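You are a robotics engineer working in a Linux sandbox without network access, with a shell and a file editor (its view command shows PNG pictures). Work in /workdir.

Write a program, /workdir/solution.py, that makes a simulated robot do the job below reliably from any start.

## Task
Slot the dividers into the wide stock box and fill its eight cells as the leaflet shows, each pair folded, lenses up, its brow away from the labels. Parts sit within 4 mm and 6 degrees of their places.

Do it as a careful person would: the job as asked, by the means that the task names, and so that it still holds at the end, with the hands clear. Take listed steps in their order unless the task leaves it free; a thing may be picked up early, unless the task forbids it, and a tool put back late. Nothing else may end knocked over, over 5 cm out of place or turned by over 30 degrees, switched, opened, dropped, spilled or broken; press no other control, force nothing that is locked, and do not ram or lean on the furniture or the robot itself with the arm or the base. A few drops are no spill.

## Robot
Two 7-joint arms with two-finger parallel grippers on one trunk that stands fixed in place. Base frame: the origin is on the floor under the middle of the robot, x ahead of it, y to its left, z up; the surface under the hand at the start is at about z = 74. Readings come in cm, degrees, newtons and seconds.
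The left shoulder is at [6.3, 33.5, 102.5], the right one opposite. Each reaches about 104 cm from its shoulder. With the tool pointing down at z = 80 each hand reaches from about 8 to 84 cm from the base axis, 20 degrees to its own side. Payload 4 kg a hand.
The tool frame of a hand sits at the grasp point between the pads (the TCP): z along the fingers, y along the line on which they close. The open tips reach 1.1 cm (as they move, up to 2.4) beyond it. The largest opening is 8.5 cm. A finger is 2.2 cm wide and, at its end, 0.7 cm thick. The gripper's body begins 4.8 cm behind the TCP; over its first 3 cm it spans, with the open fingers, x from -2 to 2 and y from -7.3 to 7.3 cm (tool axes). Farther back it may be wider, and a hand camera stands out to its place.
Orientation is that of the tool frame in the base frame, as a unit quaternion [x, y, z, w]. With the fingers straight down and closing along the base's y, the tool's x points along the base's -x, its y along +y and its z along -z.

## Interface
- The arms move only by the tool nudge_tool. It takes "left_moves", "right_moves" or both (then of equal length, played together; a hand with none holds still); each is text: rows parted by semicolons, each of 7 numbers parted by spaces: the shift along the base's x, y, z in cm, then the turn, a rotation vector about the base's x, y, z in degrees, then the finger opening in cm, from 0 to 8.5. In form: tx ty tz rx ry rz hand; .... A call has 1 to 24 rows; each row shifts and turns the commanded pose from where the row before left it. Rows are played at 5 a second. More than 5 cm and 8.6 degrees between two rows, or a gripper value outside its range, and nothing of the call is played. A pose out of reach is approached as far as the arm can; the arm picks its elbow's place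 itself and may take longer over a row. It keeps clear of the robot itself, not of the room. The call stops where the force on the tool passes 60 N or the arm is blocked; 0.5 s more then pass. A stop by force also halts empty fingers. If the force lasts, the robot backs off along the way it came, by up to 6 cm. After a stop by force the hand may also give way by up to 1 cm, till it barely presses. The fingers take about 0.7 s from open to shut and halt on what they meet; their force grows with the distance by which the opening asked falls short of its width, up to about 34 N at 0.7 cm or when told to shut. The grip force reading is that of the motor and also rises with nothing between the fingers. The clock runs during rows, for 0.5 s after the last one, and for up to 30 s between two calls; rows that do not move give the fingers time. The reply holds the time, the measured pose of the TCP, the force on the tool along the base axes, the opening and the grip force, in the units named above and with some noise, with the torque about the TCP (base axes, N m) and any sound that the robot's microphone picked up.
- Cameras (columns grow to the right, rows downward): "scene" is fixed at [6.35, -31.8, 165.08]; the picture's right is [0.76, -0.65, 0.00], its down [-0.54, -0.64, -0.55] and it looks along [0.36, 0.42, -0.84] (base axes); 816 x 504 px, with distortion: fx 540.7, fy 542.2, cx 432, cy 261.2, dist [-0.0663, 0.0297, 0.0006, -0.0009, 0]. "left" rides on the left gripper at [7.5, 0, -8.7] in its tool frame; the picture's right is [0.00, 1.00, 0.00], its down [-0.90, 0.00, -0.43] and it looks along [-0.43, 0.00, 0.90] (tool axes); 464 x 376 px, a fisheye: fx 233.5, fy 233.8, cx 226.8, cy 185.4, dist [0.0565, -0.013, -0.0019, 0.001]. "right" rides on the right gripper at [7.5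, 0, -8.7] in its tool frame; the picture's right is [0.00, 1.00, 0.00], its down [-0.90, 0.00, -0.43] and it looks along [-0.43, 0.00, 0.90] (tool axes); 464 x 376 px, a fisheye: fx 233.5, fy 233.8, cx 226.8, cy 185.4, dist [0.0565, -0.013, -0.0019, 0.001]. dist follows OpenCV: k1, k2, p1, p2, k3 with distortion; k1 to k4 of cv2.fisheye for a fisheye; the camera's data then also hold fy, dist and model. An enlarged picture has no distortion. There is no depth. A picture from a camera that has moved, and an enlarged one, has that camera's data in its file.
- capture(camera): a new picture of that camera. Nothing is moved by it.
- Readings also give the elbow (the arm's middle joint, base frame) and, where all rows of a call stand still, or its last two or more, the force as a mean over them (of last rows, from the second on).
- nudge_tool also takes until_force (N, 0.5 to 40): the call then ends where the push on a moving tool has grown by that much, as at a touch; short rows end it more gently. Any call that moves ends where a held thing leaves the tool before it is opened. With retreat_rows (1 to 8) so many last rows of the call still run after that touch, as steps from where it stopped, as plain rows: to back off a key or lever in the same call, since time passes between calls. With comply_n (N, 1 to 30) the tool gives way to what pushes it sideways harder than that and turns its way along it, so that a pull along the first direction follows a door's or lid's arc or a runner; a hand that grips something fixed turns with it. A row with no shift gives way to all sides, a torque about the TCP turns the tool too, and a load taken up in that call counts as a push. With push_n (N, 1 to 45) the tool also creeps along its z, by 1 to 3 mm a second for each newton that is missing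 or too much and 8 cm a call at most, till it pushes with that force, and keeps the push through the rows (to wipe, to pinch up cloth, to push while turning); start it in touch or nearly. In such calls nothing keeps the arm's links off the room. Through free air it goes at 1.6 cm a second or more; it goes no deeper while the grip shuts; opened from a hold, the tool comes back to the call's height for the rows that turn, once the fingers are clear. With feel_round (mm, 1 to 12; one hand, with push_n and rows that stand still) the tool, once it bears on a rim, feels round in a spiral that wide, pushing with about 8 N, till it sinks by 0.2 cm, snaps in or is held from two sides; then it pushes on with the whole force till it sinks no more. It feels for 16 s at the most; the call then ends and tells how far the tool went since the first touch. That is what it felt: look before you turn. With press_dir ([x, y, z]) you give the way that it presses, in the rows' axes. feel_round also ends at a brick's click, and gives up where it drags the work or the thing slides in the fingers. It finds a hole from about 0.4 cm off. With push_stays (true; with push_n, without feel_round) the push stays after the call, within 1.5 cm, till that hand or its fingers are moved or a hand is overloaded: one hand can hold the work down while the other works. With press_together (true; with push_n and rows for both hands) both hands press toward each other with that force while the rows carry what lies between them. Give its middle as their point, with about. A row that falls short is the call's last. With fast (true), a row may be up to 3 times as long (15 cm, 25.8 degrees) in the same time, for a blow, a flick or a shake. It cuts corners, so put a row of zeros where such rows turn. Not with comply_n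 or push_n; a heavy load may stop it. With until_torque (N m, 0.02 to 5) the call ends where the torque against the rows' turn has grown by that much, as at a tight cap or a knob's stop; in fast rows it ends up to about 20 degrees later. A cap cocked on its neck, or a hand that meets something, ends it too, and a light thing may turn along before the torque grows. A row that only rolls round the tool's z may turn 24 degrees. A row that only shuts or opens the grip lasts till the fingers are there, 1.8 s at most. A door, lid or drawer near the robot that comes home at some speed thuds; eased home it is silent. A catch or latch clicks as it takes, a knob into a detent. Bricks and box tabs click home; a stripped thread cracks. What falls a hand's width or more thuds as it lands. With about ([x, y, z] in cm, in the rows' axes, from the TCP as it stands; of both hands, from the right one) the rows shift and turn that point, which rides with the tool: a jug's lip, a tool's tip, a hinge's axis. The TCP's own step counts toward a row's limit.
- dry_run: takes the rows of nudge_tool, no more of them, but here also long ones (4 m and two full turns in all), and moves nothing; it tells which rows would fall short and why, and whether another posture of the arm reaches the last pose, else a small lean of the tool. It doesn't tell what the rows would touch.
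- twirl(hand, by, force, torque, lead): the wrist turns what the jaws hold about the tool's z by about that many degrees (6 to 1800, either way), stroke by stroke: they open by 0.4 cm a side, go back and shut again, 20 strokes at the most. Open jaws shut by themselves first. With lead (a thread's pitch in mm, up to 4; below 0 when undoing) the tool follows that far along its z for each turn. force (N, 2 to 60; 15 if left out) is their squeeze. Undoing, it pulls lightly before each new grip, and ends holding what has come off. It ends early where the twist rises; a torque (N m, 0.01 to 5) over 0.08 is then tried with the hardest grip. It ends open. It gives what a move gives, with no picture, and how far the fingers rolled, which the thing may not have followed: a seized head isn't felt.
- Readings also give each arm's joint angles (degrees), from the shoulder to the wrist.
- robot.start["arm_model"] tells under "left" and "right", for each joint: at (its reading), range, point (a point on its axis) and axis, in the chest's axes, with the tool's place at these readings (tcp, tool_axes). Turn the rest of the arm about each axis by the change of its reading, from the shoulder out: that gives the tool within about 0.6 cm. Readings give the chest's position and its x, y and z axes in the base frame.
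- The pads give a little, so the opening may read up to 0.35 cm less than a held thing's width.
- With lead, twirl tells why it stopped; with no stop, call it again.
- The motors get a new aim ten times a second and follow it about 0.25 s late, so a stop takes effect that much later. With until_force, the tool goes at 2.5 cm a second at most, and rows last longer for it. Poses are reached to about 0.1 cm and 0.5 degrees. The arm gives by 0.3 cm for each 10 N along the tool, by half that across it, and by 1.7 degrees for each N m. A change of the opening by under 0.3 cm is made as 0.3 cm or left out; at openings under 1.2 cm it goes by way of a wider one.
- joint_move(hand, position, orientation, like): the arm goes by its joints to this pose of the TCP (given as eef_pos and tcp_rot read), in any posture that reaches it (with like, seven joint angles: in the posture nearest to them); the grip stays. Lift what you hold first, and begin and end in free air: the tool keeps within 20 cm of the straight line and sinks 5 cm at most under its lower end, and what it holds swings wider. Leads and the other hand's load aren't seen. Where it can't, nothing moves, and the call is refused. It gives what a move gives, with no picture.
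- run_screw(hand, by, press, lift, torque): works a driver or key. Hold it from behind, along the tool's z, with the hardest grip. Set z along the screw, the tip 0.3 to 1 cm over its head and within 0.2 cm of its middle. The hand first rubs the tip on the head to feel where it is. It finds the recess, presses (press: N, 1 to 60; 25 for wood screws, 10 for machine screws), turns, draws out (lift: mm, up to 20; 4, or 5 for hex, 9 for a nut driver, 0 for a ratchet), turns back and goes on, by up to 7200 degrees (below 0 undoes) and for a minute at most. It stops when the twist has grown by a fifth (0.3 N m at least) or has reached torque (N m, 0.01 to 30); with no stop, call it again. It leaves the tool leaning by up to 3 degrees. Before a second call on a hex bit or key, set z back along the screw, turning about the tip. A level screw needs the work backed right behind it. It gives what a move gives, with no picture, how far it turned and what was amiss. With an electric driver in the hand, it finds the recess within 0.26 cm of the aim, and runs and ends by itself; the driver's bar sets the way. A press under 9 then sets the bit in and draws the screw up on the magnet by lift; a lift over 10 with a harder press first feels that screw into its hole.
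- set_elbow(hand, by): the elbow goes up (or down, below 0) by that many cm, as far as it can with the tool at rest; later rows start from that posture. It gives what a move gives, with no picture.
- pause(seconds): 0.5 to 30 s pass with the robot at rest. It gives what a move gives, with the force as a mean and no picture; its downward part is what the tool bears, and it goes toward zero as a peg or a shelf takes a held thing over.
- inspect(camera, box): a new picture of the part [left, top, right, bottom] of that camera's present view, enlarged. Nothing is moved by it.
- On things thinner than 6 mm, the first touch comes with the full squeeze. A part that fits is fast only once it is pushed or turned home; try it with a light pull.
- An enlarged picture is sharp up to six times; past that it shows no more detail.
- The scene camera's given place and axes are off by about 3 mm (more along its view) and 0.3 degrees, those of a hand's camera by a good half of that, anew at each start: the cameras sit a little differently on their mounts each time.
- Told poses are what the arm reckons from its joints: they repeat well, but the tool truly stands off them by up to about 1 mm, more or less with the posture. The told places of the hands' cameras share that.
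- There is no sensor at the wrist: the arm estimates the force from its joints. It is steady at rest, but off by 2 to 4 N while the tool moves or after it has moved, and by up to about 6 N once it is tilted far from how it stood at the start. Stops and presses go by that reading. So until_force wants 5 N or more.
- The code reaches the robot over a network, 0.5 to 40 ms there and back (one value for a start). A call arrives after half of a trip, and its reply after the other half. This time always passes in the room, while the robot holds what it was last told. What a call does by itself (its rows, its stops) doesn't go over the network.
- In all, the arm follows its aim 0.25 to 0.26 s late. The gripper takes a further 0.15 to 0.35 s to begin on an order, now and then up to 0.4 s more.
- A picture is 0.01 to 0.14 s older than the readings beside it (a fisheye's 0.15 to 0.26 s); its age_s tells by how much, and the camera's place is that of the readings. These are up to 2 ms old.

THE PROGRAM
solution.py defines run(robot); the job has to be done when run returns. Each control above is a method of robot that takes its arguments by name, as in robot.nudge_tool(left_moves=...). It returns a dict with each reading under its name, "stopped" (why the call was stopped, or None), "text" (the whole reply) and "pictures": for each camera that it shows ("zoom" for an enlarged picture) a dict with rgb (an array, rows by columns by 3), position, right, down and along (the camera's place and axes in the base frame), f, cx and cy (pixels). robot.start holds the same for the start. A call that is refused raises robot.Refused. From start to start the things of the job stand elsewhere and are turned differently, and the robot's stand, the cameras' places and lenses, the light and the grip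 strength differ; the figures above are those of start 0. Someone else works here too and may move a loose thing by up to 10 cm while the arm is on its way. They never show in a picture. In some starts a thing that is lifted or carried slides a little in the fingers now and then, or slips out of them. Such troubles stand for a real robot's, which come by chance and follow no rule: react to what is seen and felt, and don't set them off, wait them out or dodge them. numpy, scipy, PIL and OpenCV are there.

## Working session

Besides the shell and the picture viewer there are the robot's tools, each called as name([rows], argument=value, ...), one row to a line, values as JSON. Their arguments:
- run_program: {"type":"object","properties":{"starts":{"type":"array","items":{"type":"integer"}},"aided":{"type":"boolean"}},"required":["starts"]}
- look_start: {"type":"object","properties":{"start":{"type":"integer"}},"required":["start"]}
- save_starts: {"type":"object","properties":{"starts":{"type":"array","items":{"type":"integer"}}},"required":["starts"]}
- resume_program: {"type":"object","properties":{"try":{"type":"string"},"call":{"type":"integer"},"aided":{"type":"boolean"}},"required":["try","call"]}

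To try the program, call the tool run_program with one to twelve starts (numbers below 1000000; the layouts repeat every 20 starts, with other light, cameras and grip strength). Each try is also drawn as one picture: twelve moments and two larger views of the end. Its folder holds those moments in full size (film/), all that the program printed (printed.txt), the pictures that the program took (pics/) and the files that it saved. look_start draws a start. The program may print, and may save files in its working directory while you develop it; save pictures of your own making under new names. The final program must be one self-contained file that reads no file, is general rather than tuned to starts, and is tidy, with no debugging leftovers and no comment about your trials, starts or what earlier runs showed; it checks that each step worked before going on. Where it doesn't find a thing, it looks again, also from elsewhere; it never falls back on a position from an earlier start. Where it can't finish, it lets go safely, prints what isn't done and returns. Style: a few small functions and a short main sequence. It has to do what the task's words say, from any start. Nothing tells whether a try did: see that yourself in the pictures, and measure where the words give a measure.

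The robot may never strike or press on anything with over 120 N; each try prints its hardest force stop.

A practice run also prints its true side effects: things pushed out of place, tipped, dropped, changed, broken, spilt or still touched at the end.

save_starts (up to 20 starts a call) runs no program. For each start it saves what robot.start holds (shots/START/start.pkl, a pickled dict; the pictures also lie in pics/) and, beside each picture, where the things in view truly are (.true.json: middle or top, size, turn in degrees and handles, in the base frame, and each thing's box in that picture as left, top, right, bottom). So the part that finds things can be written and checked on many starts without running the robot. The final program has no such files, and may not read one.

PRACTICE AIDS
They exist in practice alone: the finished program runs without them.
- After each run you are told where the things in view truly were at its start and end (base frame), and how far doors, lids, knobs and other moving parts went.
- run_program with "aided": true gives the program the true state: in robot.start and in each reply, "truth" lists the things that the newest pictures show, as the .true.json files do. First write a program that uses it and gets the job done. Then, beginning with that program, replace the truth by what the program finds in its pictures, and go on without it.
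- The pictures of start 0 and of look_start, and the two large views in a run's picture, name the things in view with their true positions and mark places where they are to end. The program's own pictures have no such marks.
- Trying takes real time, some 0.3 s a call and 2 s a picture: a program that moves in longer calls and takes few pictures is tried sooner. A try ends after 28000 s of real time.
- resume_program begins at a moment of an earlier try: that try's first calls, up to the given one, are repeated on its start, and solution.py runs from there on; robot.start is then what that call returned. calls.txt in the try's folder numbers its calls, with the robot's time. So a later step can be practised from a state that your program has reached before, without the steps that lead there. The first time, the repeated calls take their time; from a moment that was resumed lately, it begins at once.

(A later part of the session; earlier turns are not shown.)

```bash
cd /workdir; sed -n 840,1240p solution.py
```

```text
    length, inside, y = DIVIDER_LENGTH[kind], in_box(bench.box, T), (inv(bench.box) @ T)[1, 3]
    open_side = -bench.box[:3, 0] if kind == 'white' else bench.box[:3, 1] * (-1 if inside and y < -5 else 1)
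    side, hands, slack = np.sign(T[:3, 1] @ open_side), None if inside else [hand], 0.6 if inside else 1.1
    sharp = apply(T, [(x * length, 0, z) for x in np.linspace(-0.55, 0.55, 12) for z in (1, -2)])
    for aside, height in ((10, 20), (8, 19), (12, 23)):
        with suppress(Failed):
            beside = bench.look(T @ frame(0 if inside else length / 2), side * aside, height, hands, sharp)
            over = bench.look(T, 0, height, hands)
            score, face = search_face(over, bench.box, kind)
            if score > 0.92 and abs(difference(T, face)[1]) < 4:
                raise Failed('it lies flat')
            upright = sight_plane(over, T, length, -slack, slack)
            top = bench.box[2, 3] + DIVIDER_HEIGHT - (BOX_DEPTH if inside else RIM_OVER_BOARD)
            level = divider_in_planes(T, length, [upright, (0, 0, 1, -top)])
            slant = sight_plane(beside, level, length, *sorted([0.6 * side, -2 * side]), 0.05 if inside else 0.5)
            found = divider_in_planes(T, length, [upright, slant])
            if inside:
                return found
            if -1 < found[2, 3] - top < 2.5 and not in_box(bench.box, found):
                shift = divider_shift(beside, over, found, length)
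                return (level if stands_at(found, level, length, 0.95) else found) @ frame(shift)
    raise Failed('it does not stand where it was')


def take_divider(bench, hand, T, grasp, size=0.3):
    """Lifts the divider where it is this thick and returns the grasp as it came about."""
    tool = T @ grasp
    bench.travel(hand, DIVIDER_OPENING + size - 0.3, up(tool, 7), up(tool, 3))
    if hand.feel(up(tool, 2.8), tool) > 1.25:
        raise Failed('the fingers did not come down beside it')
    hand.take(max(size - 0.6, 0.1), size + 0.2)
    hand.move(up(hand.source, LIFT), step=2)
    return grasp @ offset(difference(tool, hand.source) * [1, 0, 1, 0, 1, 0])  # the pads centre and square it


def insert_divider(bench, kind, place, facing, grasp):
    """Wiggles one end in first, leans it on its wall and wiggles the other end in; tells whether it entered."""
    hand, tilt, shift = bench.hand, np.degrees(1.7 / DIVIDER_LENGTH[kind]), (grasp @ inv(FINGERTIP))[0, 3]
    low = -np.sign(shift if abs(shift) > 1 else facing[0, 0])
    short = 0.4 if place in ('left', 'right') else -0.2  # next to a wall the fingers need the room over the rim
    hand.move(up(bench.box @ SEATS[kind, place] @ facing @ grasp, LIFT - 0.4))
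    bench.aim(apply(bench.box, RIM[:, :3]))
    foot = bench.box @ SEATS[kind, place] @ facing @ frame(z=-DIVIDER_HEIGHT)
    entry = np.array([(-0.3, 4.2, tilt), (-0.25, 3.7, tilt), (0.3, 3.2, tilt), (0.3, 2.6, tilt / 2.5), (0.25, 2.1, 0)])
    wiggled = zip(np.vstack([np.linspace(a, b, 8) for a, b in zip(entry, entry[1:])]), cycle((0, 0.25, 0, -0.25)))
    steps = [((-0.3, 6.5, tilt), 0), *wiggled, ((0.15, 1.9, 0), 0), ((0.15, short, 0), 0)]
    held = frame(z=DIVIDER_HEIGHT) @ grasp
    way = [foot @ frame(low * x, y, z, pitch=low * pitch) @ held for (x, z, pitch), y in steps]
    hand.move(way[0])
    return hand.feel(*way) + short < (2.5 if kind == 'brown' else 1.35) and hand.width > 0.1


def press_divider(bench, kind, T, seat):
    """Presses a divider that hangs in its seat down with shut fingers, where it stands highest."""
    x, options = np.clip(-6 * pitch_of(inv(seat) @ T), -9, 9) * DIVIDER_LENGTH[kind] / 24, []
    for hand, yaw, pitch in product(bench.hands, (0, 180), (5, 20, 35)):
        tool = seat @ frame(x, 0, np.sin(np.radians(pitch)) - 0.2, yaw, -pitch) @ DOWN @ FINGERTIP
        options.append((pitch / 30 + (hand is not bench.hand) + bench.strain(hand, tool, up(tool, LIFT)), hand, tool))
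    hand, tool = cheapest(options, 'no hand can press it down')
    bench.travel(hand, 0, up(tool, LIFT), up(tool, 4.5))
    hand.feel(up(tool, 4.3), tool, force=15)


def find_fallen(bench, kind):
    """The pose of the upper face of a divider that lies flat and the view from above that shows it, if one does."""
    bench.survey()
    for score, T in sorted((search_face(view, bench.box, kind) for view in bench.views), key=lambda f: -f[0])[:6]:
        if score > 0.6:
            view = bench.look(frame(*T[:3, 3], yaw_of(bench.box)), height=24, sharp=apply(T, face_corners(kind)))
            score, T = fit_face(view, kind, T)
            if score > 0.88:
                return T, view
    return None


def plan_handover(bench, spare, T, view):
    """A hand and its grasp by the edges of a fallen divider, where to hold it out, and the other hand's grasp."""
    options, pairs = [], view.ground(np.vstack([outline(view, colour) for colour in ROWS]), T[2, 3])
    roll = np.degrees(np.clip(T[2, 1], -0.25, 0.25) - T[2, 1])
    for hand, shift, flip in product(bench.hands, (-9, -6, -3, 3, 6, 9), (0, 180)):
        edges = frame(shift, roll=roll) @ frame(z=-0.8 - abs(roll) / 30, yaw=flip) @ DOWN @ frame(z=-TIP)
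        cost = effort(bench, hand, T @ edges) + np.sum(distances(T @ edges, pairs) < 0.2) / 20 - shift * T[2, 0] / 2
        cost += np.random.default_rng().uniform(0, 1)
        if hand is spare.hand:
            across = bench.box @ frame(0, 7 * hand.side, 0.3, yaw_of(inv(bench.box) @ T))
            options.append((cost + 20 + effort(bench, hand, across @ edges), hand, edges, across, None))
            continue
        for x, yaw, pitch, turn in product((0, 8), (0, 40, -40), (0, 20), (0, 180)):
            shown = bench.box @ frame(x, 0, 19, yaw, pitch) @ frame(yaw=90 + 90 * hand.side, roll=45)
            faces = TOP_OF_FACE @ frame(yaw=turn) @ spare.grasp
            if abs(faces[0, 3] - shift) > 5:
                strain = effort(bench, hand, shown @ edges) + effort(bench, spare.hand, shown @ faces)
                options.append((cost + strain, hand, edges, shown, faces))
    return cheapest(options, 'no hand can take it where it lies')


def rack_again(bench, spare, T, view):
    """One hand holds a fallen divider out for the other to put back; one out of its reach is laid on the box first."""
    helper, edges, shown, faces = plan_handover(bench, spare, T, view)
    edges = take_divider(bench, helper, T, edges, DIVIDER_HEIGHT)
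    if faces is None:
        helper.source = shown @ edges
    else:
        helper.move(up(helper.pose, 6), shown @ edges)
        bench.hand_over(spare.hand, shown @ faces, spare.rack @ spare.facing @ spare.grasp)
    bench.hand.put_back()


def find_divider(bench, spare, place, inserted):
    """The pose of a divider in its seat, in its rack or back there after a fall; None if others are to go first."""
    def locate(T):
        return locate_divider(bench, spare.kind, T @ spare.facing, spare.hand) @ spare.facing

    seat = bench.box @ SEATS[spare.kind, place]
    for T in (seat, spare.rack) if inserted else (spare.rack, seat):
        with suppress(Failed):
            return locate(T)
    fallen, others = find_fallen(bench, spare.kind), bench.spares[spare.kind]
    if fallen and (in_box(bench.box, fallen[0]) or not others):
        rack_again(bench, spare, *fallen)
        return locate(spare.rack)
    bench.spares[spare.kind] = [*(others or standing_spares(bench, spare.kind)), spare.rack]
    return None


def slot_divider(bench, kind, place):
    """Brings a divider to its seat and measures that it stands there."""
    spare, inserted, presses, length = None, False, 0, DIVIDER_LENGTH[kind]
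    for _ in range(ATTEMPTS):
        try:
            if untouched := spare is None:
                spare = plan_divider(bench, kind, next_spare(bench, kind), bench.box @ SEATS[kind, place])
            T, seat = find_divider(bench, spare, place, inserted), bench.box @ SEATS[kind, place]
            if T is None:
                spare, inserted = None, False
                continue
            if untouched:
                spare = spare._replace(rack=T)
            if stands_at(T, seat, length):
                bench.seated.append((kind, place))
                return
            if stands_at(T, seat, length, rise=2.85) and (presses := presses + 1) % 3:
                press_divider(bench, kind, T, seat)
                continue
            inserted = False
            grasp = take_divider(bench, spare.hand, T @ spare.facing, spare.grasp)
            if not (inserted := insert_divider(bench, kind, place, spare.facing, grasp)):
                spare.hand.source = spare.rack @ spare.facing @ grasp
                raise Failed('it did not go down')
            spare.hand.let_go()
        except Failed as failure:
            print(f'{place} {kind} divider: {failure}')
            bench.recover()
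    raise Failed(f'the {place} {kind} divider is not in its place')


# ---------------------------------------------------------------- the glasses

TIP, DEPTH, JAW, CARRY = 2.05, 1.0, PAIR_OPENING / 2, 4.8
# Pad, rib, links and body with camera, in the tool's axes: x from, x to, |y| from, |y| to, and z of the front face.
GRIPPER = np.array([(-1.1, 1.1, JAW, JAW + 0.75, TIP), (-0.75, 0.75, JAW, JAW + 1, TIP - 0.6),
                    (-2, 2, JAW, JAW + 3, TIP - 4.9), (-4.5, 10, -4.5, 4.5, -6.8)])
CORNERS = np.array([(x, y, part[4]) for part in GRIPPER[2:] for x in part[:2] for y in (*part[2:4], *-part[2:4])] +
                   [(x, y, -WRIST) for x in (-5, 5) for y in (-5, 5)])


def distances(tool, points):
    """How far each point stays from the gripper as it comes in along its fingers to this pose."""
    x, y, z = apply(inv(tool), points).T[:, :, None]
    sides = GRIPPER[:, 0] - x, x - GRIPPER[:, 1], GRIPPER[:, 2] - abs(y), abs(y) - GRIPPER[:, 3], z - GRIPPER[:, 4]
    return np.max(sides, axis=0).min(1)


def crowding(bench, tool):
    """A cost for tilting the tool and for coming near the table, the cells' walls or the leaflet behind the racks."""
    tool = inv(bench.box) @ tool
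    x, y, z = apply(tool, CORNERS).T
    walls = WALLS[norm(WALLS - tool[:3, 3], axis=1) < 13]
    room = min(distances(tool, walls).min(initial=1) - 0.15, z.min() + RIM_OVER_BOARD - 0.5)
    leaflet = np.minimum(x - 26 - z / 2, (30 - abs(y)) / 2).max().clip(0, 5)
    return np.degrees(np.arccos(min(1, -tool[2, 2]))) / 20 + shortage(room) + leaflet / 2


def shortage(room):
    return 8 * max(0.15 - room, 0) + 60 * max(-0.15 - room, 0)


def effort(bench, hand, tool):
    """A cost for the arm's posture at this pose of the tool, on its way there, and lifted."""
    strain = bench.strain(hand, tool, tool @ frame(z=-7), up(tool, LIFT))
    return 1.5 * strain + abs(hand.posture(tool).twist) / 150 + 0.15 * (hand is not bench.hand)


def pair_grasps(T, kind):
    """Costs and ways to take one lens between the nose gap and the outer rim, leaning away from the end of the cell."""
    lying = 15 * round(pitch_of(T) / 15)
    flat, upright = np.cos(np.radians(lying)), np.sin(np.radians(lying))
    for side, x, lean, pitch, flip in product((1, -1), (0, 0.5, -0.4), (7.5, 3, -12), range(-60, 61, 15), (0, 180)):
        depth = 0.55 + abs(lean + 3) / 23 - 0.9 * abs(np.sin(np.radians(pitch)) * flat)
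        lens = frame(x - 1.3 + 0.6 * upright, 3.4 * side, 0.45, roll=lean * side)
        grasp = lens @ frame(pitch=pitch - lying) @ frame(yaw=flip) @ DOWN @ frame(z=depth - TIP)
        room = (distances(grasp, WIRES[kind][:, :3]) - WIRES[kind][:, 3]).min()
        unusual = 0.6 * (x != 0) + 3 * max(-x * upright, 0) + (lean != 7.5) + 2 * (side < 0)
        yield shortage(room + 0.15) + unusual, grasp


def resting_places(bench, name, T):
    """Costs and places for a pair that cannot go to its cell in one grasp: on a freed spot, or righted in place."""
    balls, spine = WIRES[name[1]], np.outer(np.linspace(-5, 5, 5), [0, 1, 0])
    others = [bench.seen[other] if other in bench.seen else next(sightings(bench, other), bench.box)
              for other in CELLS if other != name]
    taken = cKDTree(np.vstack([apply(S, spine) for S in others]))
    spots = [(frame(*S[:3, 3], yaw_of(bench.box) + yaw), abs(yaw) / 180)
             for S in bench.spots.values() if abs(pitch_of(S)) < 10 for yaw in range(-135, 181, 45)]
    if abs(pitch_of(T)) > 35 and not in_box(bench.box, T):
        ground = (apply(T, balls[:, :3])[:, 2] - balls[:, 3]).min()
        spots += [(frame(*T[:2, 3], ground + PAIR_HEIGHT, yaw_of(T) + yaw), 1) for yaw in (0, 180)]
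    pitches = (0, 25 * np.sign(pitch_of(T))) if abs(pitch_of(T)) < 135 else (90, -90, 105)
    for (spot, cost), pitch in product(spots, pitches):
        lying = frame(pitch=pitch) @ RESTING
        place = up(spot @ lying, (balls[:, 3] - apply(lying, balls[:, :3])[:, 2]).max() - PAIR_HEIGHT)
        if taken.query(apply(place, spine))[0].min() > 6.5:
            yield cost + 0.5 * (pitch != 0) + norm(difference(T, place)[:3]) / 50, place


def plan_pair(bench, name, T, view, tried):
    """A hand, a grasp and a resting place for a pair; the place is None where it can go straight to its cell."""
    border = np.vstack([outline(view, colour) for colour in ROWS])
    others = view.ground(border[wire_gaps(view, border, T, WIRES[name[1]])[3] > 0.6], T[2, 3] + 0.4)
    others = others[norm(others - T[:3, 3], axis=1) < 12]
    picks = []
    for cost, grasp in pair_grasps(T, name[1]):
        cost += crowding(bench, T @ grasp) + min(np.sum(distances(T @ grasp, others) < 0.2) / 5, 4)
        cost += sum(norm(difference(grasp, old) / [1, 1, 1, 20, 20, 500]) < 0.3 for old in tried)
        picks += [(cost + effort(bench, hand, T @ grasp), hand, grasp) for hand in bench.hands if cost < 12]
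    picks = sorted((pick for pick in picks if pick[0] < np.inf), key=lambda pick: pick[0])

    def options(picks, places):
        for (cost, hand, grasp), (extra, place) in product(picks, places):
            tool = (bench.box @ CELLS[name] if place is None else place) @ grasp
            if (cost := cost + effort(bench, hand, tool)) < np.inf and (crowded := crowding(bench, tool)) < 4:
                yield cost + extra + crowded, hand, grasp, place
    return cheapest(list(options(picks, [(0, None)])) or options(picks[:40], resting_places(bench, name, T)),
                    'no hand can take it where it lies')


def sightings(bench, name):
    """Where the survey shows a pair like this one, the clearest first."""
    found = [search_pair(view, name, bench.box[2, 3] - RIM_OVER_BOARD + PAIR_HEIGHT) for view in bench.views]
    while (best := best_of(found))[0] > 0.3:
        yield best[1]
        found = [(score, T) for score, T in found if score and norm(difference(T, best[1])[:3]) > 4]


def places_to_look(bench, name):
    if name in bench.seen:
        yield bench.seen.pop(name)
    yield from sightings(bench, name)
    bench.survey()
    yield from sightings(bench, name)


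def locate_pair(bench, name):
    """The pose of a pair, measured from straight above it, and that view."""
    for T in places_to_look(bench, name):
        for height in (21, 20, 19):
            with suppress(Failed):
                view = bench.look(frame(*T[:3, 3], yaw_of(bench.box)), height=height)
                score, found = search_pair(view, name, T[2, 3], T)
                if score < 0.4:
                    break
                moved, T = norm(found[:3, 3] - T[:3, 3]), found
                if moved < 1.5 and score > 0.65:
                    bench.seen[name] = T
                    return T, view
    raise Failed('it is not to be seen')


def range_pair(bench, name, T, view):
    """The pose of a pair with more views from aside, since one view tells its height poorly."""
    spot = frame(*T[:3, 3], yaw_of(bench.box))
    views = [view, bench.look(spot, -10 * np.sign((inv(bench.box) @ T)[1, 3]), 19)]
    if abs(T[2, 2]) < 0.8:
        views.append(bench.look(spot @ frame(-10), height=20))
    starts = [frame(*unit(T[:3, 3] - view.eye) * farther) @ T for farther in (0, 1.5)]
    score, found = best_of(fit_pair(views, name, start, [1.5, 1.5, 1.5, 5, 4, 5], 1.2) for start in starts)
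    if score < 0.35:
        raise Failed('it has moved')
    return found


def confirm_pair(hand, name, T):
    """The pose of a pair from close by; it has to be where it was seen from above."""
    score, found = fit_pair([hand.view()], name, T, [0.3, 0.3, 0.25, 2, 4, 3], 0.6)
    if score < 0.28 or norm(difference(T, found)[:3]) > 0.8:
        raise Failed('it has moved')
    return found


def take_pair(bench, hand, name, ranged, grasp):
    """Lifts the pair and returns how far toward its brow the close view is likely to misplace it."""
    bench.travel(hand, PAIR_OPENING, ranged @ grasp @ frame(z=-7), ranged @ grasp @ frame(z=-2.8))
    T = confirm_pair(hand, name, ranged)
    if hand.feel(T @ grasp @ frame(z=-2.6), T @ grasp) > 0.4:
        raise Failed('the fingers did not come down beside its lens')
    confirm_pair(hand, name, T)
    hand.take(4.3, 5.5)
    hand.move(up(hand.pose, bench.box[2, 3] + CARRY - T[2, 3]), step=2)
    return np.clip(difference(ranged, T)[0] / 2, -0.12, 0.12)


def held_grasps(view, hand, name, grasp):
    """The grasp as the camera shows it, and the same with the pair's sag between the pads partly left uncorrected."""
    pads = frame(z=TIP - DEPTH)
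    starts = [hand.pose @ pads @ frame(pitch=sag) @ inv(grasp @ pads) for sag in (0, 20, -20, 45, -45)]
    score, T = best_of(fit_pair([view], name, T, [0.5, 0.3, 0.5, 5, 15, 5], 0.7) for T in starts)
    actual = inv(T) @ hand.pose if score > 0.4 else grasp
    sag = difference(grasp, actual)[4]
    return [actual @ pads @ frame(pitch=-sag * share) @ inv(pads) for share in (0, 0.5, 1)]


def set_pair_down(bench, name, grasp, place, bias):
    """Lowers the held pair by touch into its cell, or onto a resting place."""
    hand = bench.hand
    for _ in range(3):
        target = bench.box @ CELLS[name] if place is None else place
        over = up(target @ grasp, bench.box[2, 3] + CARRY - target[2, 3])
        hand.move(up(hand.pose, max(0, over[2, 3] - hand.pose[2, 3])), over)
        grasps = held_grasps(bench.aim(), hand, name, grasp)
        target = bench.box @ CELLS[name] if place is None else place
        tools = [(6 * abs(x), target @ frame(x + bias) @ actual) for x in np.arange(-3, 4) * 0.12 for actual in grasps]
        tool, = cheapest([(cost + crowding(bench, T), T) for cost, T in tools], 'the fingers find no room')
        hand.move(up(tool, 5.5))
        if hand.feel(up(tool, 5.3), tool) < (0.7 if place is None else 1.4):
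            bench.seen[name] = target
            return hand.let_go()
    raise Failed('it did not go down')


def is_home(T, cell, slack):
    x, y, z, roll, pitch, yaw = difference(cell, T)
    return norm([x, y]) < slack and abs(yaw) < 13 * slack and abs(z) < 0.9 and norm([roll, pitch]) < 7


def fill_cell(bench, name):
    """Brings a pair to its cell until it is measured to lie there."""
    bench.filled.discard(name)
    tried = []
    for attempt in range(ATTEMPTS):
        try:
            T, view = locate_pair(bench, name)
            if is_home(T, bench.box @ CELLS[name], 0.28 + 0.015 * attempt if attempt else 0.37):
                bench.filled.add(name)
                return
            T = range_pair(bench, name, T, view)
            hand, grasp, place = plan_pair(bench, name, T, view, tried)
            tried.append(grasp)
            if not in_box(bench.box, T):
                bench.spots.setdefault(name, T)
            bias = take_pair(bench, hand, name, T, grasp)
            set_pair_down(bench, name, grasp, place, bias)
            tried.pop()
        except Failed as failure:
            print(f'{" ".join(name)}: {failure}')
            bench.recover()


# ---------------------------------------------------------------- the job

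def do_job(bench):
    bench.find_box()
    for hand in bench.hands:
        bench.calibrate(hand)
    for kind, place in SEATS:
        slot_divider(bench, kind, place)
    for kind, _, colour in product(COLUMNS, range(2), ROWS):  # a second round for a pair that another one hindered
        if (colour, kind) not in bench.filled:
            fill_cell(bench, (colour, kind))
    for name in CELLS:  # all are measured once more, and set right if they have shifted
        fill_cell(bench, name)


def report(bench):
    undone = [f'{place} {kind} divider' for kind, place in SEATS if (kind, place) not in bench.seated]
    undone += [' '.join(name) for name in CELLS if name not in bench.filled]
    print(f'Not in their places: {", ".join(undone)}.' if undone else 'Done: all dividers and pairs are in place.')


def run(robot):
    bench = Bench(robot)
    try:
        do_job(bench)
    except (Failed, robot.Refused) as failure:
        print(f'The work cannot go on: {failure}.')
    with suppress(Failed, robot.Refused):
        bench.hand.put_back()
        if bench.box is not None:
            bench.park(bench.hand)
    report(bench)
```

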